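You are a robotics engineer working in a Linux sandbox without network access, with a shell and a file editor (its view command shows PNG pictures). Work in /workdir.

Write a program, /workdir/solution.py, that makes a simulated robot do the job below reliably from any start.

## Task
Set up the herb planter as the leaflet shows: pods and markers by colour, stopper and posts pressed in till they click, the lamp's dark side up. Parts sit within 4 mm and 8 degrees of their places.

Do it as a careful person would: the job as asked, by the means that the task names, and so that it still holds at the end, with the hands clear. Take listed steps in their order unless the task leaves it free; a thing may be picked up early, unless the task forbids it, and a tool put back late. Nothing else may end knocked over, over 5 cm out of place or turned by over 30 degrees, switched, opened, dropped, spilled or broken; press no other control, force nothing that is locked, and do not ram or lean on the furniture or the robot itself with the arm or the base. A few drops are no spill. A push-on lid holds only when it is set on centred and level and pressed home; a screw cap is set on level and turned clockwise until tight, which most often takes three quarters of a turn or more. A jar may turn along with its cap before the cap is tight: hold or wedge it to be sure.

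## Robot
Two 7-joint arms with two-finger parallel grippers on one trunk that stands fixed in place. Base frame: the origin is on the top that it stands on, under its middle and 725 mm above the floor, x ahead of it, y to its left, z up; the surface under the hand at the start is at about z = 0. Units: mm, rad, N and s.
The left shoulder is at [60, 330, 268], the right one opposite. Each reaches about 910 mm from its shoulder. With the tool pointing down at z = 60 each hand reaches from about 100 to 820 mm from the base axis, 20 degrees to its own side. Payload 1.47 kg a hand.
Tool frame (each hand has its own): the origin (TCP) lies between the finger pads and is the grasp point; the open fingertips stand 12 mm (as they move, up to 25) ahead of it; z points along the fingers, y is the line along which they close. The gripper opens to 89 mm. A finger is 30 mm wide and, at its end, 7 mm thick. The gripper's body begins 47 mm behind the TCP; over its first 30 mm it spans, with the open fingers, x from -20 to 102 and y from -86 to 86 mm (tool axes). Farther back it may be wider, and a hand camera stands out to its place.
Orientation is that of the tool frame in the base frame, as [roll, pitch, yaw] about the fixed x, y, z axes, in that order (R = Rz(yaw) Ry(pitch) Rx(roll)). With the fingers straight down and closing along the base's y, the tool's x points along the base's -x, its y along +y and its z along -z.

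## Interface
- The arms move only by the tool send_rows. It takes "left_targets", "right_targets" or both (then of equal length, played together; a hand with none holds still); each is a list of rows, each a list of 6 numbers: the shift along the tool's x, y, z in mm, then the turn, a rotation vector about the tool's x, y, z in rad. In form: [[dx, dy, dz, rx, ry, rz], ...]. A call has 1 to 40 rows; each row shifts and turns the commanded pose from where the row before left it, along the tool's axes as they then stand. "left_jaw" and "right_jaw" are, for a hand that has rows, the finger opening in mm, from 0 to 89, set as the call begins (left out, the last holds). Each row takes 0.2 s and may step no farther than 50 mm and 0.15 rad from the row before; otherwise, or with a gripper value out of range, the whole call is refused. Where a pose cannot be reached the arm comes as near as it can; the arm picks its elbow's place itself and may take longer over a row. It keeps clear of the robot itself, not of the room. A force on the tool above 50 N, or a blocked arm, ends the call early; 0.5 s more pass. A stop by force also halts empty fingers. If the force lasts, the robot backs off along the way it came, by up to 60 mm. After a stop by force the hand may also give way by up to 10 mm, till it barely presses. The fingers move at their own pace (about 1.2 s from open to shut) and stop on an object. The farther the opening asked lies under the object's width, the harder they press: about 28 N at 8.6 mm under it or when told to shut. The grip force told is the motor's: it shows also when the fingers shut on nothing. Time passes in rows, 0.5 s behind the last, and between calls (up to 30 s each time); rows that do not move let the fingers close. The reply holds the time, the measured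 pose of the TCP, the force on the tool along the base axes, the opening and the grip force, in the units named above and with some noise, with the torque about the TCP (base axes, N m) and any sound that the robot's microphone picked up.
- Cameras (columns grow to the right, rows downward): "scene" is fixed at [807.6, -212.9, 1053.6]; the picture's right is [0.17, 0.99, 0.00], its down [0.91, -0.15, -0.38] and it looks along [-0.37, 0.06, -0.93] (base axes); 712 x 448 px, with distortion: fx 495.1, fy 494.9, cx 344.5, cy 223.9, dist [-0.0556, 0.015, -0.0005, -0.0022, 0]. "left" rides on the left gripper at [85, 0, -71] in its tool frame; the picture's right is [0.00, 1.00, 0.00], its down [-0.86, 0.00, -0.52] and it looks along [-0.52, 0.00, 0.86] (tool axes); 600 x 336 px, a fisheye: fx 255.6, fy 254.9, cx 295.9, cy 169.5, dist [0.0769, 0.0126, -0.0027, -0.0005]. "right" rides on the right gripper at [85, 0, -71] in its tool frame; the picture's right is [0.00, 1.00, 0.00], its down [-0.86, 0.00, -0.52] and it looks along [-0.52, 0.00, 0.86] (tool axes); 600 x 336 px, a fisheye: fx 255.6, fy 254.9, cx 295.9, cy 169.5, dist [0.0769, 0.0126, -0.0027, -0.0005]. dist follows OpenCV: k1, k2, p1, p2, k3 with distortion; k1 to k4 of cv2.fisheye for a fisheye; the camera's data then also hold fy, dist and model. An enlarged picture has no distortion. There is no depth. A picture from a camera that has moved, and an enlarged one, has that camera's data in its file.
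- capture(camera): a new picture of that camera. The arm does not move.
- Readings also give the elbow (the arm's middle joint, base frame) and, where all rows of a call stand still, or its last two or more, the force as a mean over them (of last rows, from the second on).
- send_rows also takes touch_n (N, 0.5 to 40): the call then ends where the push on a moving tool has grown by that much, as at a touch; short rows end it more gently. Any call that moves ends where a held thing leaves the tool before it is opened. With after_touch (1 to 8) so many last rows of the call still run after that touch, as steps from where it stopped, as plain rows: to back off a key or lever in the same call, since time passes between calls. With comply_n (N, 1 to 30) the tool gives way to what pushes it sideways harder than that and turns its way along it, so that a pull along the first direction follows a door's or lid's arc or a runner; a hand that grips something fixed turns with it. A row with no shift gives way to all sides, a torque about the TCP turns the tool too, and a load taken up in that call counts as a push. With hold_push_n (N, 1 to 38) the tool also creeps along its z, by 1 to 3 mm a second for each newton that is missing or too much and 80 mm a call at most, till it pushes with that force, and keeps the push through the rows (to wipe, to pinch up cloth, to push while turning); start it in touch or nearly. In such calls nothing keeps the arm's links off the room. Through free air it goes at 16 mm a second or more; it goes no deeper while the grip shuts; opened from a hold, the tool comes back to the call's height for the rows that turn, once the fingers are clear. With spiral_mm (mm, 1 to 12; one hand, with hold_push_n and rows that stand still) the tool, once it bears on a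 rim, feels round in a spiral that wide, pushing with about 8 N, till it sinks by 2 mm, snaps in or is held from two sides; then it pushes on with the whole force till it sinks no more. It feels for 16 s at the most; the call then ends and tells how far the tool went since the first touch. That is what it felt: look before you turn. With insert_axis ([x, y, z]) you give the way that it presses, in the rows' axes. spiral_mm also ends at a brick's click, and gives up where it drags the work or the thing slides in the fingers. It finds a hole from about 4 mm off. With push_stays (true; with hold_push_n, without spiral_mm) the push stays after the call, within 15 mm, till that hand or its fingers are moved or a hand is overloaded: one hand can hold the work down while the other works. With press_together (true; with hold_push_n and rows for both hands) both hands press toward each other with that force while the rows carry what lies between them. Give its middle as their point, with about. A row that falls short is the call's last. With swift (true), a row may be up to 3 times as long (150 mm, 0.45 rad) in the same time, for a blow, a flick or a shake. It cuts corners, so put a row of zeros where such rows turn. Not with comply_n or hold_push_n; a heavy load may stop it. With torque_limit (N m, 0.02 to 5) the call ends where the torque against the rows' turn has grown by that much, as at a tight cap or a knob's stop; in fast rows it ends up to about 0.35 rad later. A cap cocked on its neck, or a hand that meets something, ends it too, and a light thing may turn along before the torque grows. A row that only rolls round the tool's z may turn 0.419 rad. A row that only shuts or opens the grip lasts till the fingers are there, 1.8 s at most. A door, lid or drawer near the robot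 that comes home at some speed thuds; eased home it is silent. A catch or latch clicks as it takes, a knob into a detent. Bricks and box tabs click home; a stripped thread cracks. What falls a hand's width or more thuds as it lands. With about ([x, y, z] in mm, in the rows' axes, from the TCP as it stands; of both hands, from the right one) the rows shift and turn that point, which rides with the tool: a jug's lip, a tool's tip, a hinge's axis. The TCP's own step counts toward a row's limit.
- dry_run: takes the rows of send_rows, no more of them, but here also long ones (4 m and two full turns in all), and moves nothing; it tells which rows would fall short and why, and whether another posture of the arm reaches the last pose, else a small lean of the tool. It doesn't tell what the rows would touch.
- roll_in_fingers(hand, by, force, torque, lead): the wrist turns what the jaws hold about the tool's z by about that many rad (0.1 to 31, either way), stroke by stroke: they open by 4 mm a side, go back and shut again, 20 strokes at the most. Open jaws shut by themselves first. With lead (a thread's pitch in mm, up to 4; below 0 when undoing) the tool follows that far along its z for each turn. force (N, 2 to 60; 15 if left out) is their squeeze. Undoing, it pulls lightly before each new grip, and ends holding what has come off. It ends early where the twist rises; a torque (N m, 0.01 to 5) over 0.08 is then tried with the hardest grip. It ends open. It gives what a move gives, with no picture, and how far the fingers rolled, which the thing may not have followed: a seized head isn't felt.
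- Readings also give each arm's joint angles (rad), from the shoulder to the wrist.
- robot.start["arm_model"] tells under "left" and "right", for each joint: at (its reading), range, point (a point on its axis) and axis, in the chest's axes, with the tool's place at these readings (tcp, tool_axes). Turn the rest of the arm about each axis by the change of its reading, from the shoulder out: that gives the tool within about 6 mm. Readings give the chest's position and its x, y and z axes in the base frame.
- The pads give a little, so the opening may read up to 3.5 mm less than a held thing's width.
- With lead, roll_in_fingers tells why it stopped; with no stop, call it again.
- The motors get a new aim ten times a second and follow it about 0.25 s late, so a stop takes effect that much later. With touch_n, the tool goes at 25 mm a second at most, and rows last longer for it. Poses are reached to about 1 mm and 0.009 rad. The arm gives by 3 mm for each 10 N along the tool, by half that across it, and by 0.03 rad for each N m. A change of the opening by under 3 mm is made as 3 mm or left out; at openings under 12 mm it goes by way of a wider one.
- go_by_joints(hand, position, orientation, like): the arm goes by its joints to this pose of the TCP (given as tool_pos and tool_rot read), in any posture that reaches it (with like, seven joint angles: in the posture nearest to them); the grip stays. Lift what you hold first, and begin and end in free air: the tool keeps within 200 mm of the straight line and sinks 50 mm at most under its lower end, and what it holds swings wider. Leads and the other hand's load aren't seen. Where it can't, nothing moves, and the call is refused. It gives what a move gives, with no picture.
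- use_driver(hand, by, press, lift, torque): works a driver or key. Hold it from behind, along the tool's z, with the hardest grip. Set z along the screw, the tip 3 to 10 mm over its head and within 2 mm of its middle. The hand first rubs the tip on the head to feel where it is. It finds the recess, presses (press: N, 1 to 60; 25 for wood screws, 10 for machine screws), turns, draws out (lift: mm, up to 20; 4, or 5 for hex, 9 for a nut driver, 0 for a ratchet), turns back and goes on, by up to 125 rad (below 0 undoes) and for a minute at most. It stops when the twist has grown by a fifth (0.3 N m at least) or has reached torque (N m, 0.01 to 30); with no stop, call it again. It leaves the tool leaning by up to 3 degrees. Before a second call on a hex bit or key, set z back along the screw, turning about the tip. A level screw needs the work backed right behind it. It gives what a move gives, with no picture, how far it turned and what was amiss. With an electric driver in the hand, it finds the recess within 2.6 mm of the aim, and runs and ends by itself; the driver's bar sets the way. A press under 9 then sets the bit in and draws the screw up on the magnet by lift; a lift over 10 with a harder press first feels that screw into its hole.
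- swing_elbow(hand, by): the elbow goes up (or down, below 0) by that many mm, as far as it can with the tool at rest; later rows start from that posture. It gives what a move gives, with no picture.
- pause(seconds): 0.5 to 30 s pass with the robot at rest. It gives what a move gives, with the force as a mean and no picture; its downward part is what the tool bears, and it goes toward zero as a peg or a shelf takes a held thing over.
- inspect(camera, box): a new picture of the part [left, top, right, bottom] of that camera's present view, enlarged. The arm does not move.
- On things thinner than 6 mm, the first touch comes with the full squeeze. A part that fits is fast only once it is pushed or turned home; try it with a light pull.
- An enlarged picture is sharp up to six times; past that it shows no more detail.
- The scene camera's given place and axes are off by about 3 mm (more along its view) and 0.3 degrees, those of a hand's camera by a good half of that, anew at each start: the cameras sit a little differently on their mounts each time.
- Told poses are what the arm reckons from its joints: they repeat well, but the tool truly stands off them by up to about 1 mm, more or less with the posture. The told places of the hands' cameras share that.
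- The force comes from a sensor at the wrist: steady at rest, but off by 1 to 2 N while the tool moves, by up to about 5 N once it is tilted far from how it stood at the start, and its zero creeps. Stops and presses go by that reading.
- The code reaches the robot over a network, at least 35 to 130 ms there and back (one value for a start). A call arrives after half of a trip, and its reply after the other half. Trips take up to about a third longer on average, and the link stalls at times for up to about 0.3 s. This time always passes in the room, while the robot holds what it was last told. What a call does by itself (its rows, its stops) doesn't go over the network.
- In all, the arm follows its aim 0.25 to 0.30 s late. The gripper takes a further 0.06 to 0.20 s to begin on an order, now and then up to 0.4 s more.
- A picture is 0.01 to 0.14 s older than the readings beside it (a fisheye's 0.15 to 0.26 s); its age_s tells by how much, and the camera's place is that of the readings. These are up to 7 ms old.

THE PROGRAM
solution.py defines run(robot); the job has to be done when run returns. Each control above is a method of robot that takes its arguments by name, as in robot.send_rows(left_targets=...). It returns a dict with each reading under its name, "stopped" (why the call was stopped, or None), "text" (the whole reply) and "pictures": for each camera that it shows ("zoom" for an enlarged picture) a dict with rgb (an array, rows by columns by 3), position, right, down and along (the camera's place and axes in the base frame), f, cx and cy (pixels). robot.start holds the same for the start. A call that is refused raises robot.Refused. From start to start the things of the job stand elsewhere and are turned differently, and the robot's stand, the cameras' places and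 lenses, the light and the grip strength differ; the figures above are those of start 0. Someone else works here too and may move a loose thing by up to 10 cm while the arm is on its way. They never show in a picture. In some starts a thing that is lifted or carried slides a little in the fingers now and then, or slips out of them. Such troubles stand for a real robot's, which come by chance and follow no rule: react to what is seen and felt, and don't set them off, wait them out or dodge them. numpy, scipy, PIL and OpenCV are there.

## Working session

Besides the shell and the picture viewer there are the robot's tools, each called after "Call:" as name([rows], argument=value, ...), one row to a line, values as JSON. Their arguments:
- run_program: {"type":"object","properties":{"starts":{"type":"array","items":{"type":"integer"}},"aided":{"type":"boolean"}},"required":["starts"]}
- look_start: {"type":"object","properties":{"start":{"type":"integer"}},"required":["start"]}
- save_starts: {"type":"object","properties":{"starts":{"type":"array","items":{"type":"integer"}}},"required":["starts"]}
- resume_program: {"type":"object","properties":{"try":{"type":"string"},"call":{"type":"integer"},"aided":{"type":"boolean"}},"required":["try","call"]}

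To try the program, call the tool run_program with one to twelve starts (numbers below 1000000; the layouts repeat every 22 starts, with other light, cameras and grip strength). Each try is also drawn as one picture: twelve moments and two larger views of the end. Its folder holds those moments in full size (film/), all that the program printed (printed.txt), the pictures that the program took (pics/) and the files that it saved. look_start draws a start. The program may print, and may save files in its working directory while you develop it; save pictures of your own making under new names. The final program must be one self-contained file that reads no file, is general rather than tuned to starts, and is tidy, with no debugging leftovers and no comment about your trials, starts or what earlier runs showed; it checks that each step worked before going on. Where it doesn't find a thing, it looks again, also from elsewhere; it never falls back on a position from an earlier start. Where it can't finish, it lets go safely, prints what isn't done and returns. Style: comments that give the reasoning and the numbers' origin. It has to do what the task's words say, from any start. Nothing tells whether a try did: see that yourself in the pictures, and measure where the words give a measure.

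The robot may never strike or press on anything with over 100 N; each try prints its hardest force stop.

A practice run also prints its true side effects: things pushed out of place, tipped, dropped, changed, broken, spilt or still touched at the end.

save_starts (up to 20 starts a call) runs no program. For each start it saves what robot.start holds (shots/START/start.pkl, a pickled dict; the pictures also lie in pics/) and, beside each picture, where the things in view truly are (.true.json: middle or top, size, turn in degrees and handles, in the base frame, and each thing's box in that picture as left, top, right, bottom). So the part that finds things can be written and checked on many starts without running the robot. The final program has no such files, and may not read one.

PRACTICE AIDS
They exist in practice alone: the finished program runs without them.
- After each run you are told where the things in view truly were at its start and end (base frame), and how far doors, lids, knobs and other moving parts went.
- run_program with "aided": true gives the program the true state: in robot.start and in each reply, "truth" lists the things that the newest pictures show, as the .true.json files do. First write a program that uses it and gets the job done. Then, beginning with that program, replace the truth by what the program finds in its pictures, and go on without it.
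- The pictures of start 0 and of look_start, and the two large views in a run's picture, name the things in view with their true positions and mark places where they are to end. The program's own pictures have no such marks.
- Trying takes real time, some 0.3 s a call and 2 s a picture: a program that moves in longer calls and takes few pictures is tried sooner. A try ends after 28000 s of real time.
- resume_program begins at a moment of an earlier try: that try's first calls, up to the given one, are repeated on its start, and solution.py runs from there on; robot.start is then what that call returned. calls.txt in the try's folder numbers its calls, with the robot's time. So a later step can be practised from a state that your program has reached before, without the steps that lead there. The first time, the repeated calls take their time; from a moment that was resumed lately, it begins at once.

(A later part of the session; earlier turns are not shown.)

```bash
cd /workdir && cat src/e_arm.py src/f_planner.py
```

```text
# ---------------------------------------------------------------------------------------- the arms

DOWN = np.diag([1.0, -1.0, -1.0])  # fingers straight down, the hand camera on the +x side


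class Trouble(Exception):
    """A step did not work; the job looks again and tries anew."""


def link_reach(opening):
    """A finger rides on two parallel 55 mm links: how far they reach outward and forward."""
    outward = opening / 2 - 9.0
    return outward, np.sqrt(55.0 ** 2 - outward ** 2)


def fingertip(opening):
    """How far the fingertips stand ahead of the TCP: 12 when open, 25 when nearly shut."""
    return link_reach(opening)[1] - 30.0


@lru_cache(None)
def gripper(opening):
    """The gripper's solids in the tool frame (measured in pictures of it) and points on their surface."""
    pad, tip = opening / 2, fingertip(opening)
    outward, forward = link_reach(opening)
    pivot = np.array([0, 35.0, -91.0])
    joint = pivot + [0, outward, forward]
    knuckle = pivot + turn(-0.38 * X) @ (joint - pivot) * 0.9
    finger = (box((-16, 16), (pad, pad + 7.5), (tip - 40, tip))
              + box((-9, 9), (pad + 7.5, pad + 14), (tip - 40, tip - 8))
              + box((-14, 14), (pad + 4, pad + 18), (tip - 54, tip - 40))
              + bar(joint, [0, pad + 11, tip - 46], 12, 7.5)
              + bar(knuckle - 0.2 * (joint - knuckle), joint, 7, 7.5) + bar(pivot, knuckle, 7, 7))
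    fingers = finger + finger.moved(pose(R=turn(np.pi * Z)))
    body = (box((-24, 30), (-52, 52), (-75, -47)) + box((-35, 36), (-51, 51), (-150, -75))
            + box((-57, -35), (-25, 25), (-122, -82)))
    camera = box((75, 109), (-13, 13), (-101, -67)) + bar([35, 0, -122], [85, 0, -88], 7, 6)
    points = np.vstack(fingers.surfaces(8) + (body + camera).surfaces(13))
    return fingers + body, points[points[:, 2] > -125]


class Arm:
    """One arm: its readings, a model that foretells its posture, and moves given as poses."""

    def __init__(self, robot, side):
        self.robot, self.side = robot, side
        model = robot.start["arm_model"][side]
        chest = np.array(robot.start["chest position"])
        self.at, self.range = np.array(model["at"]), np.array(model["range"])
        self.points, self.axes = np.array(model["point"]) + chest, unit(np.array(model["axis"]))
        self.tool_at = pose(model["tcp"] + chest, np.array(model["tool_axes"]).T)
        self.shoulder = self.points[0]
        self.mount_error = np.eye(4)  # how the camera truly sits, against where it is said to sit
        self.read(robot.start)
        self.aim = self.tool  # the commanded pose, from which the next rows count
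        self.camera = inverse(self.tool) @ camera_pose(robot.start["pictures"][side])
        self.load, self.load_pose = None, None  # the part in the fingers, and its pose in the tool frame
        # Out to the side, the hand hides nothing from the scene camera and clears the leaflet (270 mm high).
        outward = np.sign(self.shoulder[1])
        self.rest = pose([380, 560 * outward, 380], turn(0.3 * outward * Z) @ DOWN)
        self.column = cylinder(66, 0, 215, *self.shoulder[:2])
        self.resting_solids = self.solids(self.posture(self.rest), self.rest)

    def read(self, reply):
        side = self.side
        roll, pitch, yaw = reply[side + "_tool_rot"]
        self.tool = pose(reply[side + "_tool_pos"], turn(yaw * Z) @ turn(pitch * Y) @ turn(roll * X))
        self.joints = np.array(reply[side + "_joint angles"])
        self.force = np.array(reply[side + "_contact_force"])
        self.moment = np.array(reply[side + "_moment"])
        self.opening, self.squeeze = reply[side + "_grip_width"], reply[side + "_grip_force"]

    def forward(self, joints):
        """The tool's pose, and each joint's point and axis, for these joint angles."""
        R, t, points, axes = np.eye(3), np.zeros(3), [], []
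        for point, axis, change in zip(self.points, self.axes, joints - self.at):
            points.append(R @ point + t)
            axes.append(R @ axis)
            R = R @ turn(axis * change)
            t = points[-1] - R @ point
        return pose(t, R) @ self.tool_at, np.array(points), np.array(axes)

    def follow(self, joints, goal):
        """The joints at `goal`, reached as the arm does it, by the least joint motion; None if out of reach."""
        for _ in range(30):
            T, points, axes = self.forward(joints)
            # Lengths are scaled by 300 mm so that they weigh about as much as angles.
            error = np.r_[(goal[:3, 3] - T[:3, 3]) / 300, rotvec(goal[:3, :3] @ T[:3, :3].T)]
            if norm(error) < 0.01:
                inside = (joints > self.range[:, 0] + 0.08) & (joints < self.range[:, 1] - 0.08)
                return joints if inside.all() and joints[3] > 0.58 else None
            J = np.r_[np.cross(axes, T[:3, 3] - points).T / 300, axes.T]
            step = J.T @ np.linalg.solve(J @ J.T + 1e-3 * np.eye(6), error)
            joints = joints + step * min(1.0, 0.5 / np.abs(step).max())
        return None

    def posture(self, goal):
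        """Joints for `goal` with the elbow up and the wrist's roll within half a turn of its middle."""
        sense = self.axes[0][2]  # the arms are mirror images
        bearing = heading(goal[:3, 3] - 247 * goal[:3, 2] - self.shoulder)
        roll = wrap(bearing - self.lean_and_yaw(goal)[1])
        return self.follow(np.array([sense * bearing, 0.3, 0, 1.8, 0, 1.0, sense * roll]), goal)

    @staticmethod
    def lean_and_yaw(T):
        lean = swing(-Z, T[:3, 2])
        return lean, heading(turn(-lean) @ T[:3, 0])

    def links(self, joints):
        """Centres of balls of 48 mm radius that fill the links, with the housings beside joints 2, 4 and 6."""
        T, p, a = self.forward(joints)
        share = np.linspace(0, 1, 6)[:, None]
        forearm_end = p[4] + a[4] * ((p[3] - p[4]) @ a[4])
        upper, fore = p[1] + share * (p[2] - p[1]), p[4] + share * (forearm_end - p[4])
        wrist = T[:3, 3] - np.array([[160], [205], [250]]) * T[:3, 2]
        housings = [middle + side * out for side in (-1, 1) for middle, out in
                    ((upper[1], 55 * a[1]), (p[3], 55 * a[3]), (fore[4], 40 * a[3]), (p[5], 40 * a[5]))]
        return np.vstack([upper[1:], fore, wrist, housings])

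    def solids(self, joints, tool):
        balls = [cylinder(50, z - 45, z + 45, x, y) for x, y, z in self.links(joints)]
        return sum(balls, self.column + gripper(round(self.opening))[0].moved(tool))

    def send(self, path, jaw=None, **options):
        """Plays a list of poses as rows and returns the last reply."""
        for first in range(0, len(path), 40):
            rows = []
            for T in path[first:first + 40]:
                step = inverse(self.aim) @ T
                rows.append([float(v) for v in np.r_[step[:3, 3], rotvec(step[:3, :3])].round(6)])
                self.aim = T
            options[self.side + "_targets"] = rows
            if jaw is not None:
                options[self.side + "_jaw"] = float(jaw)
            reply = self.robot.send_rows(**options)
            self.read(reply)
            fell_short = "out of reach" in reply["text"]
            if reply["stopped"] or fell_short or "hold_push_n" in options:
                self.aim = self.tool
                if fell_short:
                    raise Trouble(f"the {self.side} hand fell short of its aim")
                break
        return reply

    def move(self, goal, jaw=None, step=30, **options):
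        return self.send(between(self.aim, goal, step), jaw, **options)

    def set_fingers(self, opening):
        self.send([self.aim], opening)

    def settle(self, goal, points):
        """The joints stick, which leaves the tool up to 1 mm off. Nudges it till these points of it are in place."""
        for _ in range(3):
            if norm(apply(goal, points) - apply(self.tool, points), axis=1).max() < 0.55:
                break
            self.move(goal @ inverse(self.tool) @ self.aim)

    def push_down(self, force, rows=6, **options):
        """Lets the tool creep down till it pushes with this force."""
        down = [float(v) for v in -self.aim[2, :3]]
        return self.send([self.aim] * rows, hold_push_n=force, insert_axis=down, **options)

    def routes(self, goal):
        """Paths to `goal`: up, across in an arc about the shoulder, and down; the lowest ones first."""
        start = self.aim
        (lean0, yaw0), (lean1, yaw1) = self.lean_and_yaw(start), self.lean_and_yaw(goal)
        a, b = (start[:3, 3] - self.shoulder)[:2], (goal[:3, 3] - self.shoulder)[:2]
        # The wrist turns the way that keeps joint 7 off its ends, even where that is the longer one.
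        roll0 = self.axes[0][2] * self.joints[6]
        roll0 += wrap(heading(a) - yaw0 - roll0)
        spin = heading(b) - heading(a) - (wrap(heading(b) - yaw1) - roll0)
        arc = np.hypot(norm(b) - norm(a), max(norm(a), norm(b)) * (heading(b) - heading(a)))
        n = int(max(1, np.ceil(arc / 45), np.ceil(np.hypot(spin, norm(lean1 - lean0)) / 0.13)))
        for floor in [0.0, *np.arange(min(start[2, 3], goal[2, 3]) + 30, 460, 30)]:
            z0, z1 = max(start[2, 3], floor), max(goal[2, 3], floor)
            corners = [start]
            for s in np.linspace(0, 1, n + 1):
                bearing, radius = heading(a) + s * (heading(b) - heading(a)), norm(a) + s * (norm(b) - norm(a))
                x, y = self.shoulder[:2] + radius * np.array([np.cos(bearing), np.sin(bearing)])
                R = turn(lean0 + s * (lean1 - lean0)) @ turn((yaw0 + s * spin) * Z) @ DOWN
                corners.append(pose([x, y, z0 + s * (z1 - z0)], R))
            corners.append(goal)
            yield [T for A, B in zip(corners, corners[1:]) if np.abs(A - B).max() > 1e-4
                   for T in between(A, B, 48)] or [goal]


# ---------------------------------------------------------------------------------------- planning

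# Each part's width between the pads, and the points (x, z) on it at which it may be held, the best one
# first. The fingertips reach 10 mm past that point; the stopper's 22 leaves them 2 mm above the planter.
GRIPS = {BASKET: (44, [(0, 34), (0, 22), (9, 34), (-9, 34), (0, 10)]),
         DOME: (52, [(0, 24), (9, 24), (-9, 24), (0, 15)]),
         STOPPER: (30, [(0, 22), (0, 14)]), POST: (16, [(0, 100), (0, 65), (0, 45)]),
         LAMP: (36, [(0, 6), (0, 13), (35, 9), (-35, 9), (68, 6), (-68, 6)]),
         **dict.fromkeys(PODS.values(), (36, [(0, 40), (0, 24), (9, 40), (-9, 40), (0, 10)])),
         **dict.fromkeys(MARKERS.values(), (6, [(0, 72)]))}
PAST = 10.0
WIDER_TO_GRASP, WIDER_TO_RELEASE = (18, 9), 10  # the fingers open less where room is short
GOOD_ENOUGH = 3.6  # about the cost of a hand that leans by 45 degrees at both ends of a carry, in tight room
STAND_OFF = 75.0  # from so far back the hand camera sees a part whole, clear of the fingers
OVER_ALL = 235.0  # from this height a short part can be carried over the posts
OVER_SEAT = 25.0  # a held part is looked at when it is so far above what it goes into


class Seat:
    """Where a part is to go: a pose in the frame of the thing `on`.

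    `depth` is the way from first contact to home. A part that `slides` may be let go once it is a third
    of the way in, as the fingers cannot follow it down; one that `clicks` has to be pressed.
    """

    def __init__(self, kind, on, T, depth=0.0, slides=False, clicks=False):
        self.kind, self.on, self.local, self.depth, self.slides, self.clicks = kind, on, T, depth, slides, clicks
        self.part = None

    @property
    def pose(self):
        return self.on.pose @ self.local


def leaflet_steps(planter, herbs):
    """The seats in the leaflet's order. The holes end on the planter's black base, 30 mm up."""
    def seats(kinds, places, z, depth, **how):
        return [Seat(kind, planter, pose([*at, z]), depth, **how) for kind, at in zip(kinds, places)]

    return (seats([BASKET] * 3, WELLS, 30, 30, slides=True)
            + seats([PODS[herb] for herb in herbs], WELLS, 33, 41, slides=True)
            + seats([DOME] * 3, WELLS, 60, 21)
            + seats([MARKERS[herb] for herb in herbs], MARKER_HOLES, 30, 30)
            + seats([STOPPER], [FILLER], 50, 10, clicks=True)
            + seats([POST] * 2, POST_HOLES, 30, 30, clicks=True)
            + seats([LAMP], [np.mean(POST_HOLES, 0)], 150, 14))


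# A pose for one arm's tool, what it costs, and whatever else goes with it.
Choice = namedtuple("Choice", "cost arm tool detail")
NO_CHOICE = Choice(np.inf, None, None, None)
Move = namedtuple("Move", "part seat opening")


def backed(T, distance):
    return shifted(T, -distance * T[:3, 2])


def lean_cost(lean):
    return 1.2 * lean ** 2 + 0.3 * lean


def like_turns(kind):
    """The turns about its z that leave a part as it was; a marker has its name on one side only."""
    return around(24 if kind.is_round else 2 if kind is LAMP else 1)


def cheapest(choices, extra_cost, bound=np.inf):
    """The best choice under `bound`. `extra_cost` is slow, so it is asked only where it can matter."""
    best = NO_CHOICE
    for choice in sorted(choices, key=lambda choice: choice.cost):
        if choice.cost >= min(bound, best.cost - 0.03):
            break
        cost = choice.cost + extra_cost(choice)
        if cost < min(bound, best.cost):
            best = choice._replace(cost=cost)
    return best


class Planner:
    """Chooses grasps, viewpoints and paths that are in reach and clear of everything known."""

    def __init__(self, world, arms):
        self.world, self.arms = world, arms
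        self.failed = []  # choices that did not work out
        self.unseen = box((-1500, 1500), (-1500, 1500), (0, 150))  # till all parts are found: a post's height

    def ground(self):
        return TABLE + self.world.board.solids

    def obstacles(self, arm, *without):
        other = next(other for other in self.arms if other is not arm)
        return self.world.solids(arm.load, *without) + self.unseen + arm.column + other.resting_solids

    def choice(self, arm, T, cost=0.0, detail=None):
        """Costs a tool pose: best is an upright hand, the wrist's roll near its middle, the arm half bent."""
        wrist = T[:3, 3] - 247 * T[:3, 2] - arm.shoulder
        if T[2, 2] > -0.1 or norm(wrist) > 770:
            return NO_CHOICE
        lean = np.arccos(min(1.0, -T[2, 2]))
        roll = wrap(heading(wrist) - heading(T[:2, 0] + [-T[1, 1], T[0, 1]]))
        stretch = max(0.0, norm(wrist) - 540, 300 - norm(wrist[:2])) / 100
        repeats = sum(old.arm is arm and apart(old.tool, T) < 25 and np.abs(old.tool - T)[:3, :3].max() < 0.3
                      for old in self.failed)
        return Choice(cost + lean_cost(lean) + 0.01 * roll ** 4 + 0.2 * stretch ** 2 + 2 * repeats,
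                      arm, T, detail)

    def strain(self, arm, poses, opening, obstacles):
        """The added cost of tight room at these poses; infinite if the hand would touch or cannot get there."""
        room, points = 15.0, gripper(opening)[1]
        if self.ground().clearance(apply(poses[0], points), 5) < 2:
            return np.inf
        for T in poses:
            room = obstacles.clearance(apply(T, points), room)
            if room < 2.5:
                return np.inf
        top = shifted(poses[-1], max(0.0, OVER_ALL - poses[-1][2, 3]) * Z)
        for T in (poses[0], top):
            joints = arm.posture(T)
            # The elbow is stretched at 0.4 rad; close to that the arm gets slow and inexact.
            if joints is None or joints[3] < 0.7 or not self.links_clear(arm, joints, obstacles + self.ground(), 14):
                return np.inf
        return 1.5 * (1 - room / 15) ** 2

    @staticmethod
    def links_clear(arm, joints, solids, margin):
        solids = solids.only(norm(solids.poses[:, :2, 3] - arm.shoulder[:2], axis=1) > 1)  # not its own column
        return solids.clearance(arm.links(joints), 70) > 48 + margin

    def route(self, arm, goal, opening):
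        """The lowest path to `goal` that keeps 18 mm from all things; straight up or down, 1 mm will do."""
        points = gripper(round(max(opening, arm.opening)))[1]
        if arm.load:
            points = np.vstack([points, apply(arm.load_pose, arm.load.kind.points)])
        solids = self.obstacles(arm) + self.ground()
        ends = [(T, min(1.0, solids.clearance(apply(T, points)) - 1)) for T in (arm.aim, goal)]

        def is_free(A, B):
            margin = min([18.0] + [least for T, least in ends if norm((A - T)[:2, 3]) + norm((B - T)[:2, 3]) < 0.01
                                   and np.allclose(A[:3, :3], B[:3, :3], atol=1e-4)])
            return margin < -3 or solids.clearance(np.vstack([apply(T, points) for T in between(A, B, 20)]), 19) > margin

        for path in arm.routes(goal):
            if all(map(is_free, [arm.aim] + path, path)):
                joints = arm.joints
                for T in path:
                    joints = arm.follow(joints, T)
                    if joints is None or not self.links_clear(arm, joints, solids, 6):
                        break
                else:
                    return path
        return None

    def viewpoint(self, arms, thing, preference=lambda sight: 0.0, rolls=(0.0,)):
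        """A pose from which a hand camera sees the thing; `preference` costs the direction from it to the camera."""
        choices, points = [], apply(thing.pose, thing.kind.points)
        others = self.world.solids(thing)
        for arm, distance, lean, yaw in itertools.product(arms, (125, 170, 230), (0, 0.3, 0.6, 0.9), around(12)):
            outward = unit((thing.middle - arm.shoulder) * [1, 1, 0])
            T = backed(pose(thing.middle, turn(lean * np.cross(outward, Z)) @ turn(yaw * Z) @ DOWN), distance)
            eye = apply(T, arm.camera[:3, 3])
            cost = distance / 300 + 0.3 * (arm.aim is arm.rest) + preference(unit(eye - thing.middle))
            choices.append(self.choice(arm, T, cost, eye))

        def extra_cost(choice):
            poses = [backed(choice.tool, -20) @ pose(R=turn(roll * Z)) for roll in rolls]
            middle = choice.arm.posture(choice.tool)
            if middle is None or abs(middle[6]) + max(rolls) > 2.8:
                return np.inf
            return (3 * others.hide(points, choice.detail).mean()
                    + self.strain(choice.arm, poses, 80, self.obstacles(choice.arm)))

        return cheapest(choices, extra_cost)

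    def way_out(self, part):
        """The sideways shift, if any, after which the part can rise freely (it may stand partly under the lamp)."""
        points = apply(part.pose, part.kind.points)
        others = self.world.solids(part).near(part.middle, 200)
        least = np.minimum(others.distances(points).min(1) - 1.5, 2.0)
        for shift in [0 * X, *radial(around(12), 10), *radial(around(12), 20), *radial(around(12), 40)]:
            steps = [shift / 2, shift] + [shift + z * Z for z in (8, 16, 28, 42, 60)]
            if (others.distances(np.vstack([points + step for step in steps])).min(1) > least).all():
                return shift
        return 0 * X

    def pick(self, arm, part, grip, shift, obstacles, bound):
        """The best turn about the part's axis of a grip (the tool's pose in the part's frame), with its opening."""
        kind = part.kind
        level = heading(part.pose[2, :2]) if kind.is_round else 0.0  # at this turn the fingers close level
        choices = [self.choice(arm, part.pose @ pose(R=turn((level + a) * Z)) @ grip) for a in like_turns(kind)]
        choices = [choice._replace(cost=choice.cost + 0.5 * i, detail=GRIPS[kind][0] + wider)
                   for choice in choices for i, wider in enumerate(WIDER_TO_GRASP)]

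        def extra_cost(choice):
            advance = fingertip(GRIPS[kind][0]) - fingertip(choice.detail)
            poses = [backed(choice.tool, d) for d in (-advance, 20, 45, STAND_OFF)]
            poses += [shifted(choice.tool, shift + z * Z) for z in (0, 40, 100)]
            return self.strain(arm, poses, choice.detail, obstacles)

        return cheapest(choices, extra_cost, bound)

    def place(self, arm, grip, seat, obstacles, bound=np.inf):
        """The best tool pose for letting go at the seat; its detail is the part's pose there, in the seat's frame."""
        kind = seat.kind
        opening = GRIPS[kind][0] + WIDER_TO_RELEASE
        early = max(0.0, seat.depth + 2.5 - apply(grip, gripper(GRIPS[kind][0])[1])[:, 2].min()) * seat.slides
        if early > 0.67 * seat.depth:
            return NO_CHOICE
        ends = [pose(early * Z, turn(a * Z)) for a in like_turns(kind)]
        choices = [self.choice(arm, seat.pose @ end @ grip, early / 50, end) for end in ends]

        def extra_cost(choice):
            poses = [backed(choice.tool, d) for d in (1, 25, STAND_OFF)]
            poses += [shifted(choice.tool, z * Z) for z in (25, seat.depth - early + OVER_SEAT + 25)]
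            return self.strain(arm, poses, opening, obstacles) / 2

        return cheapest(choices, extra_cost, bound)

    def transfer(self, part, seats, bound=12.0):
        """The best grasp of the part with which it can be put on one of the seats."""
        kind, best, shift = part.kind, NO_CHOICE, self.way_out(part)
        width, holds = GRIPS[kind]
        holder = kind.holder.moved(part.pose) if part.shape is not kind else Solids()
        obstacles = {arm: self.obstacles(arm, part) + holder for arm in self.arms}
        leans = sorted(np.arange(-11, 13) * np.pi / 12, key=lambda lean: abs(abs(lean) - part.tilt / 2))
        sides = (0.0, np.pi) if len(like_turns(kind)) == 1 else (0.0,)
        for (rank, (x, z)), lean, side, arm in itertools.product(enumerate(holds), leans, sides, self.arms):
            cost = 0.4 * min(rank, 1) + 0.05 * rank + 0.35 * (arm.aim is arm.rest)
            at_pick, at_seat = (lean_cost(abs(abs(lean) - angle(T[:3, 2], Z))) for T in (part.pose, seats[0].pose))
            if cost + at_pick + at_seat >= bound:
                continue
            grip = backed(pose([x, 0, z], turn(side * Z) @ DOWN @ turn(lean * Y)), fingertip(width) - PAST)
            if kind.solids.clearance(apply(grip, gripper(width + 10)[1])) < 4:
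                continue
            pick = self.pick(arm, part, grip, shift, obstacles[arm], bound - cost - at_seat)
            for seat in seats if pick.arm else ():
                total = cost + pick.cost + self.place(arm, grip, seat, obstacles[arm], bound - cost - pick.cost).cost
                if total < bound:
                    best, bound = pick._replace(cost=total, detail=Move(part, seat, pick.detail)), total - 0.03
        return best

    def free_spots(self, part):
        """Some roomy places on the board or the table, away from their edges; those near the planter first."""
        world = self.world
        spots = apply(world.board.pose, list(itertools.product(range(-560, 561, 20), range(-140, 241, 20), [0])))
        margin = world.board.margin(spots)
        spots[:, 2] = BOARD_TOP * (margin > 0)
        spots = spots[(np.abs(margin + 10) > part.kind.size.max() / 2 + 25) & world.on_table(spots, 75)]
        others = sum((arm.column for arm in self.arms), world.solids(part))
        room = others.distances(spots + 35 * Z).min(0) - part.kind.size.max() / 2
        worth = np.minimum(room, 70) - 0.1 * norm(spots - world.planter.middle, axis=1)
        chosen = []
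        for i in np.argsort(-worth):
            if room[i] > 18 and all(norm(spots[i] - spot) > 90 for spot in chosen):
                chosen.append(spots[i])
        return chosen[:8]

    def rests(self, part, R):
        """Seats on the free spots for the part turned by R."""
        low = (part.kind.points @ R[2]).min()
        board = self.world.board
        return [Seat(part.kind, board, inverse(board.pose) @ pose(spot - R @ part.kind.middle * [1, 1, 0] - low * Z, R))
                for spot in self.free_spots(part)]

    def next_move(self, parts, seat):
        """A grasp that takes one of the parts to the seat, or to a place from which it can be taken there."""
        direct = NO_CHOICE
        for part in sorted(parts, key=lambda part: part.tilt):
            direct = min(direct, self.transfer(part, [seat], min(direct.cost, 8)), key=lambda choice: choice.cost)
        for part in parts if direct.cost > GOOD_ENOUGH and seat.kind is not LAMP else ():
            standing = self.rests(part, np.eye(3)) if part.kind.with_holder is part.kind else []
            lying = [self.rests(part, turn(a * Z) @ turn(np.pi / 2 * X))[:4] for a in around(6 if part.tilt > 1 else 0)]
            for rests in (standing, list(itertools.chain(*zip(*lying)))):
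                first = self.transfer(part, rests, min(direct.cost - 1, 8)) if rests else NO_CHOICE
                for rest in [first.detail.seat] + rests if first.arm else ():
                    here, part.pose = part.pose, rest.pose
                    onward = self.transfer(part, [seat], GOOD_ENOUGH)
                    part.pose = here
                    move = self.transfer(part, [rest], first.cost + 1) if onward.arm else NO_CHOICE
                    if move.arm:
                        return move
        return direct
```

```bash
cd /workdir && cat src/g_job.py dev/wrap.py build.sh
```

```text
# ---------------------------------------------------------------------------------------- the job

class Job:
    def __init__(self, robot):
        self.robot = robot
        self.arms = [Arm(robot, side) for side in ("left", "right")]
        self.scene_error = np.eye(4)
        self.world = self.planner = self.overview = None
        self.steps, self.unheld = [], set()

    # ---- pictures

    def scene_view(self, frame):
        picture = self.robot.inspect(camera="scene", box=[int(v) for v in frame])["pictures"]["zoom"]
        return View(picture, self.scene_error, sum((arm.solids(arm.joints, arm.tool) for arm in self.arms), Solids()))

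    def whole_scene(self):
        height, width = np.shape(self.robot.start["pictures"]["scene"]["rgb"])[:2]
        return self.scene_view([0, 0, width - 1, height - 1])

    def scene_tiles(self):
        """Overlapping views, each about 600 mm wide, of the table within the arms' reach."""
        plain = View(self.robot.start["pictures"]["scene"], np.eye(4), Solids())
        places = np.array(list(itertools.product(range(0, 1001, 30), range(-900, 901, 30), [30.0])))
        near_board = self.world.board.margin(places) > -260
        pixels = plain.pixels(places[self.world.on_table(places, -30) & near_board & (plain.border(places) > 0)])
        whole = np.array(plain.image.shape[1::-1]) - 1
        size = whole * min(1.0, 600 / plain.pixel_size(self.world.planter.middle) / whole[0])
        overlap = 0.17 * size[0]
        last = np.clip(pixels.max(0) - size, 0, whole - size)
        first = np.minimum(pixels.min(0), last)
        counts = np.ceil((last - first) / (size - overlap)).astype(int) + 1
        corners = np.array(list(itertools.product(*map(np.linspace, first, last, counts))))
        return [self.scene_view([*corner, *(corner + size)]) for corner in corners
                if (np.abs(pixels - corner - size / 2) < (size - overlap) / 2).all(1).any()]

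    def hand_view(self, arm, points, settled=False):
        """An enlarged picture of the points from the arm's camera."""
        if not settled:  # the picture is up to 0.26 s older than the pose told with it
            arm.read(self.robot.pause(seconds=0.6))
        lens = self.robot.start["pictures"][arm.side]
        local = apply(inverse(arm.tool @ arm.camera), points)
        off_axis = np.arctan2(norm(local[:, :2], axis=1), local[:, 2])[:, None]
        pixels = lens["f"] * off_axis * (1 + lens["dist"][0] * off_axis ** 2) * unit(local[:, :2])
        # Beyond 200 pixels from the middle the fisheye's picture is stretched too much when it is flattened.
        pixels = np.clip(np.clip(pixels, -200, 200) + [lens["cx"], lens["cy"]], 12, np.shape(lens["rgb"])[1::-1] - np.array(13))
        frame = [int(v) for v in (*(pixels.min(0) - 12), *(pixels.max(0) + 12))]
        picture = self.robot.inspect(camera=arm.side, box=frame)["pictures"]["zoom"]
        return View(picture, arm.mount_error, gripper(round(arm.opening))[0].moved(arm.tool))

    def close_up(self, arm, thing, margin, settled=False):
        points = apply(thing.pose, thing.shape.points[::5])
        return self.hand_view(arm, np.vstack([points + shift for shift in radial(around(6), margin)]), settled)

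    # ---- moving about

    def go(self, arm, goal, opening=None):
        """Takes the hand to `goal` on a free path, after the other arm has gone to its rest."""
        for other in self.arms:
            if other is not arm and goal is not arm.rest:
                self.park(other)
        path = self.planner.route(arm, goal, opening or 0)
        if path is None:
            raise Trouble(f"no free path for the {arm.side} hand")
        if arm.send(path, opening)["stopped"]:
            raise Trouble(f"the {arm.side} hand was stopped on its way")
        arm.aim = goal
        self.raise_elbow(arm)

    def raise_elbow(self, arm):
        """The elbow drifts sideways from move to move, but the plans count on its being up."""
        wanted = arm.posture(arm.aim)
        if wanted is not None and norm(arm.forward(wanted)[1][3] - arm.forward(arm.joints)[1][3]) > 70:
            arm.read(self.robot.swing_elbow(hand=arm.side, by=200))
            log('elbow', arm.joints, wanted)  #DEV

    def park(self, arm):
        if arm.aim is not arm.rest:
            self.go(arm, arm.rest)

    # ---- finding things

    def survey(self):
        """Finds everything, and how the cameras truly sit."""
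        for arm in self.arms:  # nothing is known yet, so the hands first rise above whatever may stand there
            arm.move(shifted(arm.aim, max(0.0, arm.rest[2, 3] - arm.aim[2, 3]) * Z), step=48)
            arm.send(next(arm.routes(arm.rest)))
            arm.aim = arm.rest
            self.raise_elbow(arm)
        self.world = world = find_world(self.whole_scene())
        if world is None:
            raise Trouble("the planter is not to be seen")
        self.planner = Planner(world, self.arms)
        views = [view for arm in self.arms for view in self.calibrate_hand(arm)]
        for arm in self.arms:
            self.park(arm)
        scene = [self.whole_scene(), *self.scene_tiles()]
        self.scene_error, _ = calibrate(scene, world.planter.pose, Solids(), [3, 3, 5] + [0.005] * 3, [0.3] * 3 + [0.001] * 3)
        for thing in (world.board, world.leaflet):
            thing.pose = Fit(thing.shape, thing.pose, scene, world.planter.solids, STANDING, reach=14).pose
        world.search(scene[1:], self.unheld)
        world.search(views, self.unheld)
        log('survey', report(self), self.scene_error[:3, 3])  #DEV
        self.planner.unseen = Solids()
        self.steps = leaflet_steps(world.planter, HERBS)

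    def calibrate_hand(self, arm):
        """Seen with the wrist at three rolls, the planter stays in one place only if the camera's place is right."""
        world, rolls, views = self.world, (-1.4, 0.0, 1.4), []
        choice = self.planner.viewpoint([arm], world.planter, rolls=rolls)
        if choice.arm:
            for roll in rolls:
                self.go(arm, choice.tool @ pose(R=turn(roll * Z)), 80)
                views.append(self.close_up(arm, world.planter, 10))
            world.planter.pose = Fit(PLANTER, world.planter.pose, views, Solids(), STANDING, reach=14).pose
            arm.mount_error, world.planter.pose = calibrate(
                views, world.planter.pose, world.solids(world.planter), [1.7] * 3 + [0.003] * 3, STANDING)
            log('calib', arm.side, arm.mount_error[:3, 3], *[(Fit(PLANTER, world.planter.pose, [v], Solids(), STANDING).pose - world.planter.pose)[:2, 3] for v in views], vs_truth(world.planter))  #DEV
        return views

    def measure(self, part, views):
        """Updates a part's pose from hand views of where it was last seen."""
        world, kind, view = self.world, part.kind, views[0]
        others = world.solids(part)
        steps = np.arange(-1, 1.01, kind.grain / 30) * 30
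        pixels = view.pixels(apply(part.pose, kind.spot) + np.array(list(itertools.product(steps, steps, [0]))))
        found = (world.anyhow if kind.with_holder is kind or kind in self.unheld else world.standing)(kind, views, pixels, others)
        log('measure', kind.name, found, 'moved', found.middle - part.middle, vs_truth(found), views=views)  #DEV
        if found.share < LIKELY - 0.1:
            world.parts.remove(part)
            raise Trouble(f"the {kind.name} is no longer where it was")
        part.shape, part.pose = found.shape, found.pose

    def study(self, part):
        """Looks at a part that does not stand from two sides: one picture cannot tell its height."""
        views = []
        for _ in range(2):
            def preference(sight):
                return sum(3 * max(0.0, 0.8 - angle(sight, view.eye - part.middle)) for view in views)

            choice = self.planner.viewpoint(self.arms, part, preference)
            if not choice.arm:
                raise Trouble(f"no view of the {part.kind.name}")
            self.go(choice.arm, choice.tool, 80)
            views.append(self.close_up(choice.arm, part, 25))
        self.measure(part, views)
        return views

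    # ---- handling a part

    def fetch(self, seat):
        """Picks up a part for the seat. Returns the arm that has it and the seat to take it to."""
        world, planner, studied = self.world, self.planner, {}
        parts = [part for part in world.parts if part.kind is seat.kind and not part.seat]
        for _ in range(6):
            first = min(parts, key=lambda part: part.tilt)
            if first.tilt > 0.02 and first not in studied:
                studied[first] = self.study(first)
            choice = planner.next_move(parts, seat)
            if not choice.arm:
                raise Trouble(f"no way to take the {seat.kind.name} to its place")
            arm, (part, target, opening) = choice.arm, choice.detail
            log('plan', arm.side, choice.cost, choice.tool[:3, 3], choice.tool[:3, 2], opening, 'direct' if target is seat else 'STAGE')  #DEV
            if part.tilt > 0.02 and part not in studied:
                studied[part] = self.study(part)
                continue
            self.go(arm, backed(choice.tool, STAND_OFF), opening)
            planned = Thing(part.shape, part.pose)
            self.measure(part, [self.close_up(arm, part, 25), *studied.get(part, [])])
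            change = swing(planned.pose[:3, 2], part.pose[:3, 2])
            if not part.kind.is_round:
                if part.pose[:3, 0] @ planned.pose[:3, 0] < 0:
                    part.pose = part.pose @ pose(R=turn(np.pi * Z))
                change = rotvec(part.pose[:3, :3] @ planned.pose[:3, :3].T)
            if norm(part.middle - planned.middle) < 5 and norm(change) < 0.12:
                self.grasp(arm, part, pose(part.middle, turn(change)) @ shifted(choice.tool, -planned.middle))
                return arm, target
        raise Trouble(f"the {seat.kind.name} does not stay in its place")

    def grasp(self, arm, part, tool):
        kind, width = part.kind, GRIPS[part.kind][0]
        arm.move(backed(tool, 45))
        if arm.move(tool, touch_n=5)["stopped"]:
            arm.move(backed(tool, STAND_OFF))
            raise Trouble(f"the fingers met something beside the {kind.name}")
        arm.settle(tool, [10 * Z])
        arm.set_fingers(max(0, width - 12))
        log('grip', arm.opening, arm.squeeze, arm.force)  #DEV
        if not -4.5 < arm.opening - width < 2:
            arm.set_fingers(width + WIDER_TO_RELEASE)
            arm.move(backed(tool, STAND_OFF))
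            raise Trouble(f"the fingers did not close on the {kind.name}")
        # The pads centre the part and turn it square to themselves.
        held = inverse(arm.tool) @ part.pose
        middle, axis = apply(held, kind.middle) * [1, 0, 1], unit(held[:3, 2] * [1, 0, 1])
        across = Y if held[1, 1] >= 0 else -Y
        R = np.array([np.cross(across, axis), across, axis]).T
        shift = self.planner.way_out(part)
        if part.shape is not kind:
            self.world.empty_holders += kind.holder.moved(part.pose)
        arm.load, arm.load_pose, part.shape = part, pose(middle - R @ kind.middle, R), kind
        self.unheld.add(kind)
        if shift.any():
            arm.move(shifted(tool, shift + 0.7 * Z), step=6)
        arm.move(shifted(tool, shift + 35 * Z), step=12)

    def measure_load(self, arm):
        part = arm.load
        part.pose = arm.tool @ arm.load_pose
        view = self.close_up(arm, part, 6)
        part.pose = arm.tool @ arm.load_pose
        found = Fit(part.kind, part.pose, [view], Solids(), [1, 0.3, 1, 0.003, 0.015, 0.003], backed(arm.tool, -12), 3)
        log('load', found, (inverse(arm.tool) @ found.pose - arm.load_pose)[:3, 3], rotvec(arm.tool[:3, :3].T @ found.pose[:3, :3] @ arm.load_pose[:3, :3].T), vs_truth(found), views=[view])  #DEV

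    def measure_planter(self, arm):
        planter = self.world.planter
        view = self.close_up(arm, planter, 5, settled=True)
        found = Fit(PLANTER, planter.pose, [view], self.world.solids(planter), [2, 2, 0.7, 0.002, 0.002, 0.01])
        log('planter', found, found.middle - planter.middle, vs_truth(found), views=[view])  #DEV
        if found.share > LIKELY:
            planter.pose = found.pose

    def deliver(self, arm, seat):
        part = arm.load
        choice = self.planner.place(arm, inverse(arm.load_pose), seat, self.planner.obstacles(arm))
        if not choice.arm:
            raise Trouble(f"no way to put the {seat.kind.name} down")
        end = choice.detail[2, 3]

        def tool_at(height):
            return seat.pose @ shifted(choice.detail, (height - end) * Z) @ inverse(arm.load_pose)

        def height():
            return (inverse(seat.pose) @ arm.tool @ arm.load_pose)[2, 3]

        self.go(arm, tool_at(seat.depth + OVER_SEAT))
        self.measure_load(arm)
        if seat.depth:
            self.measure_planter(arm)
        arm.move(tool_at(seat.depth + 5), step=10)
        arm.settle(tool_at(seat.depth + 5), apply(arm.load_pose, np.outer([-0.45, 0.45], part.kind.size * X)))
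        reply = arm.move(shifted(arm.aim, ((end or -3) - seat.depth - 5) * Z), step=4, touch_n=7 if seat.depth else 3)
        log('down', end, height(), reply['stopped'] is not None, arm.force, vs_truth(Thing(part.kind, arm.tool @ arm.load_pose)))  #DEV
        if height() > max(end + 2, seat.depth - 4):
            arm.push_down(8, 2, spiral_mm=4)
            log('spiral', height(), arm.force, (inverse(seat.pose) @ arm.tool @ arm.load_pose)[:3, 3])  #DEV
        if seat.clicks:
            arm.push_down(37, 10)
            log('press', height(), arm.force, vs_truth(Thing(part.kind, arm.tool @ arm.load_pose)))  #DEV
        arm.set_fingers(GRIPS[part.kind][0] + WIDER_TO_RELEASE)
        arm.load, part.pose = None, seat.pose
        arm.move(backed(arm.aim, STAND_OFF), step=20)

    def check(self, arm, part, seat):
        view = self.close_up(arm, part, 15)
        self.measure_planter(arm)
        found = Fit(part.kind, seat.pose, [view], self.world.solids(part), [1, 1, 3, 0.02, 0.02, 0.2])
        log('check', found, (inverse(seat.pose) @ found.pose)[:3, 3], vs_truth(Thing(part.kind, seat.pose)), views=[view])  #DEV
        part.seat, seat.part = seat, part

    def run(self):
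        self.survey()
        for seat in self.steps:
            log('=====', seat.kind.name)  #DEV
            while not seat.part:
                arm, target = self.fetch(seat)
                part = arm.load
                self.deliver(arm, target)
                if target is seat:
                    self.check(arm, part, seat)
        for arm in self.arms:
            self.park(arm)


def run(robot):
    Job(robot).run()


# ---- development wrapper
import pickle, time, traceback, os
np.set_printoptions(precision=2, suppress=True, linewidth=200)
class Spy:
    def __init__(s, robot):
        s.r, s.start, s.n, s.t = robot, robot.start, 0, 0.0
        s.truth = list(robot.start.get('truth') or []); s.f = open('calls.log', 'w'); s.fresh = []
    def __getattr__(s, name):
        def call(**kw):
            r = getattr(s.r, name)(**kw); s.n += 1; s.t = r.get('time_s', s.t)
            for p in (r.get('pictures') or {}).values(): p['n'] = s.n
            k = {a: (len(b) if 'targets' in a else b) for a, b in kw.items()}
            odd = [l for l in r['text'].split('\n') if l and not l.startswith(('left_', 'right_', 'chest', 'time_s', 'left joints', 'right joints', 'truth', 'stops so far'))]
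            print(s.n, s.t, name, k, '|'.join(odd)[:600] if name != 'inspect' else '', file=s.f, flush=True)
            odd = [l for l in odd if 'by as much as was asked' not in l]
            if name in ('send_rows', 'pause') and odd and VERBOSE(odd): log('   >>', '|'.join(odd)[:400])
            if r.get('truth'): s.update(r['truth'])
            return r
        return call
    def update(s, new):
        s.fresh = new; old = list(s.truth); rest = []
        for t in new:
            c = [o for o in old if o['name'] == t['name'] and norm(np.subtract(o['centre'], t['centre'])) < 2.5]
            if c: old.remove(c[0])
            else: rest.append(t)
        for t in rest:
            c = sorted([o for o in old if o['name'] == t['name']], key=lambda o: norm(np.subtract(o['centre'], t['centre'])))
            if c:
                s.truth.remove(c[0])
                if CUR[0] is None or shape_of(t['name']).name != CUR[0]: log('   TRUTH MOVED', t['name'], c[0]['centre'], '->', t['centre'], t['tilt'])
            s.truth.append(t)
CUR = [None]
def VERBOSE(odd): return True
def shape_of(n):
    w = n.split()
    if 'pod' in w: return PODS[w[0]]
    if 'marker' in w: return MARKERS[w[0]]
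    return dict(planter=PLANTER, basket=BASKET, dome=DOME, lamp=LAMP, stopper=STOPPER, post=POST)[w[-1]]
def vs_truth(th):
    c = [t for t in SPY.fresh if shape_of(t['name']) is th.kind]
    if not c: return 'T?'
    t = min(c, key=lambda t: norm(th.middle - t['centre']))
    y = '' if th.kind.is_round else f" dyaw {np.degrees(wrap(heading(th.pose[:, 0]) - np.radians(t['yaw']))):.1f}"
    return f"T{(th.middle - t['centre']).round(1)} tilt {np.degrees(th.tilt):.0f}/{t['tilt']}{y}"
def report(job):
    out = []; left = list(job.world.parts)
    for t in SPY.truth:
        if t['name'] == 'herb planter': continue
        p = min([p for p in left if p.kind is shape_of(t['name'])], key=lambda p: norm(p.middle - t['centre']), default=None)
        if p is None or norm(p.middle - t['centre']) > 25: out.append(f"MISSED {t['name']} {t['centre']}"); continue
        left.remove(p); e = norm(p.middle - t['centre'])
        if e > 4 or abs(np.degrees(p.tilt) - t['tilt']) > 5: out.append(f"{p.kind.name} e{e:.0f} tilt {np.degrees(p.tilt):.0f}/{t['tilt']}")
    return '; '.join(out + [f"{p.kind.name} {p.middle.round()} t{p.tilt:.1f}" for p in left if SPY.truth or p.tilt > .02] + [f'missing {k.name}' for k in KIT if job.world.missing(k)])
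def dump(t): return (t.shape.name, t.shape is not t.kind, t.pose)
def log(*a, views=None):
    if a[0] == '=====': CUR[0] = a[1]
    f = lambda x: f's{x.share:.2f}/{x.samples}' if isinstance(x, Fit) else f'{x:.2f}' if isinstance(x, float) else str(x)
    print(f'{SPY.n} {SPY.t:.0f}s', ' '.join(' '.join(map(f, a)).split()), file=LOG, flush=True)
    if views:
        W = JOB[0].world
        pickle.dump(dict(tag=a[0], views=[(v.n, v.camera, vars(v.robot_solids)) for v in views], fits=[dump(x) for x in a if isinstance(x, Thing)],
            things=[dump(t) for t in [W.planter, W.board, W.leaflet] + W.parts], table=W.table_outline, holders=vars(W.empty_holders), truth=SPY.fresh,
            arms=[(x.side, x.tool, x.load_pose if x.load else None, x.joints, x.opening) for x in JOB[0].arms]), LOOKS); LOOKS.flush()
_vi = View.__init__
def _v(self, picture, *a): _vi(self, picture, *a); self.n = picture.get('n', 0)
View.__init__ = _v
_ji = Job.__init__; JOB = [None]
def _j(self, *a): JOB[0] = self; _ji(self, *a)
Job.__init__ = _j
_run = run
def run(robot):
    global SPY, LOG, LOOKS
    SPY = Spy(robot); LOG = open('log.txt', 'w'); LOOKS = open('looks.pkl', 'wb'); t0 = time.time(); c0 = time.process_time()
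    try: _run(SPY)
    except Exception: log('CRASH', traceback.format_exc())
    log('END real', time.time() - t0, 'cpu', time.process_time() - c0)
#!/bin/bash
cd /workdir
if [ "$1" = final ]; then cat src/[a-z]_*.py | grep -v '#DEV' > solution.py; else cat src/[a-z]_*.py dev/wrap.py $1 > solution.py; fi
python3 -c "import solution" && wc -l solution.py
```

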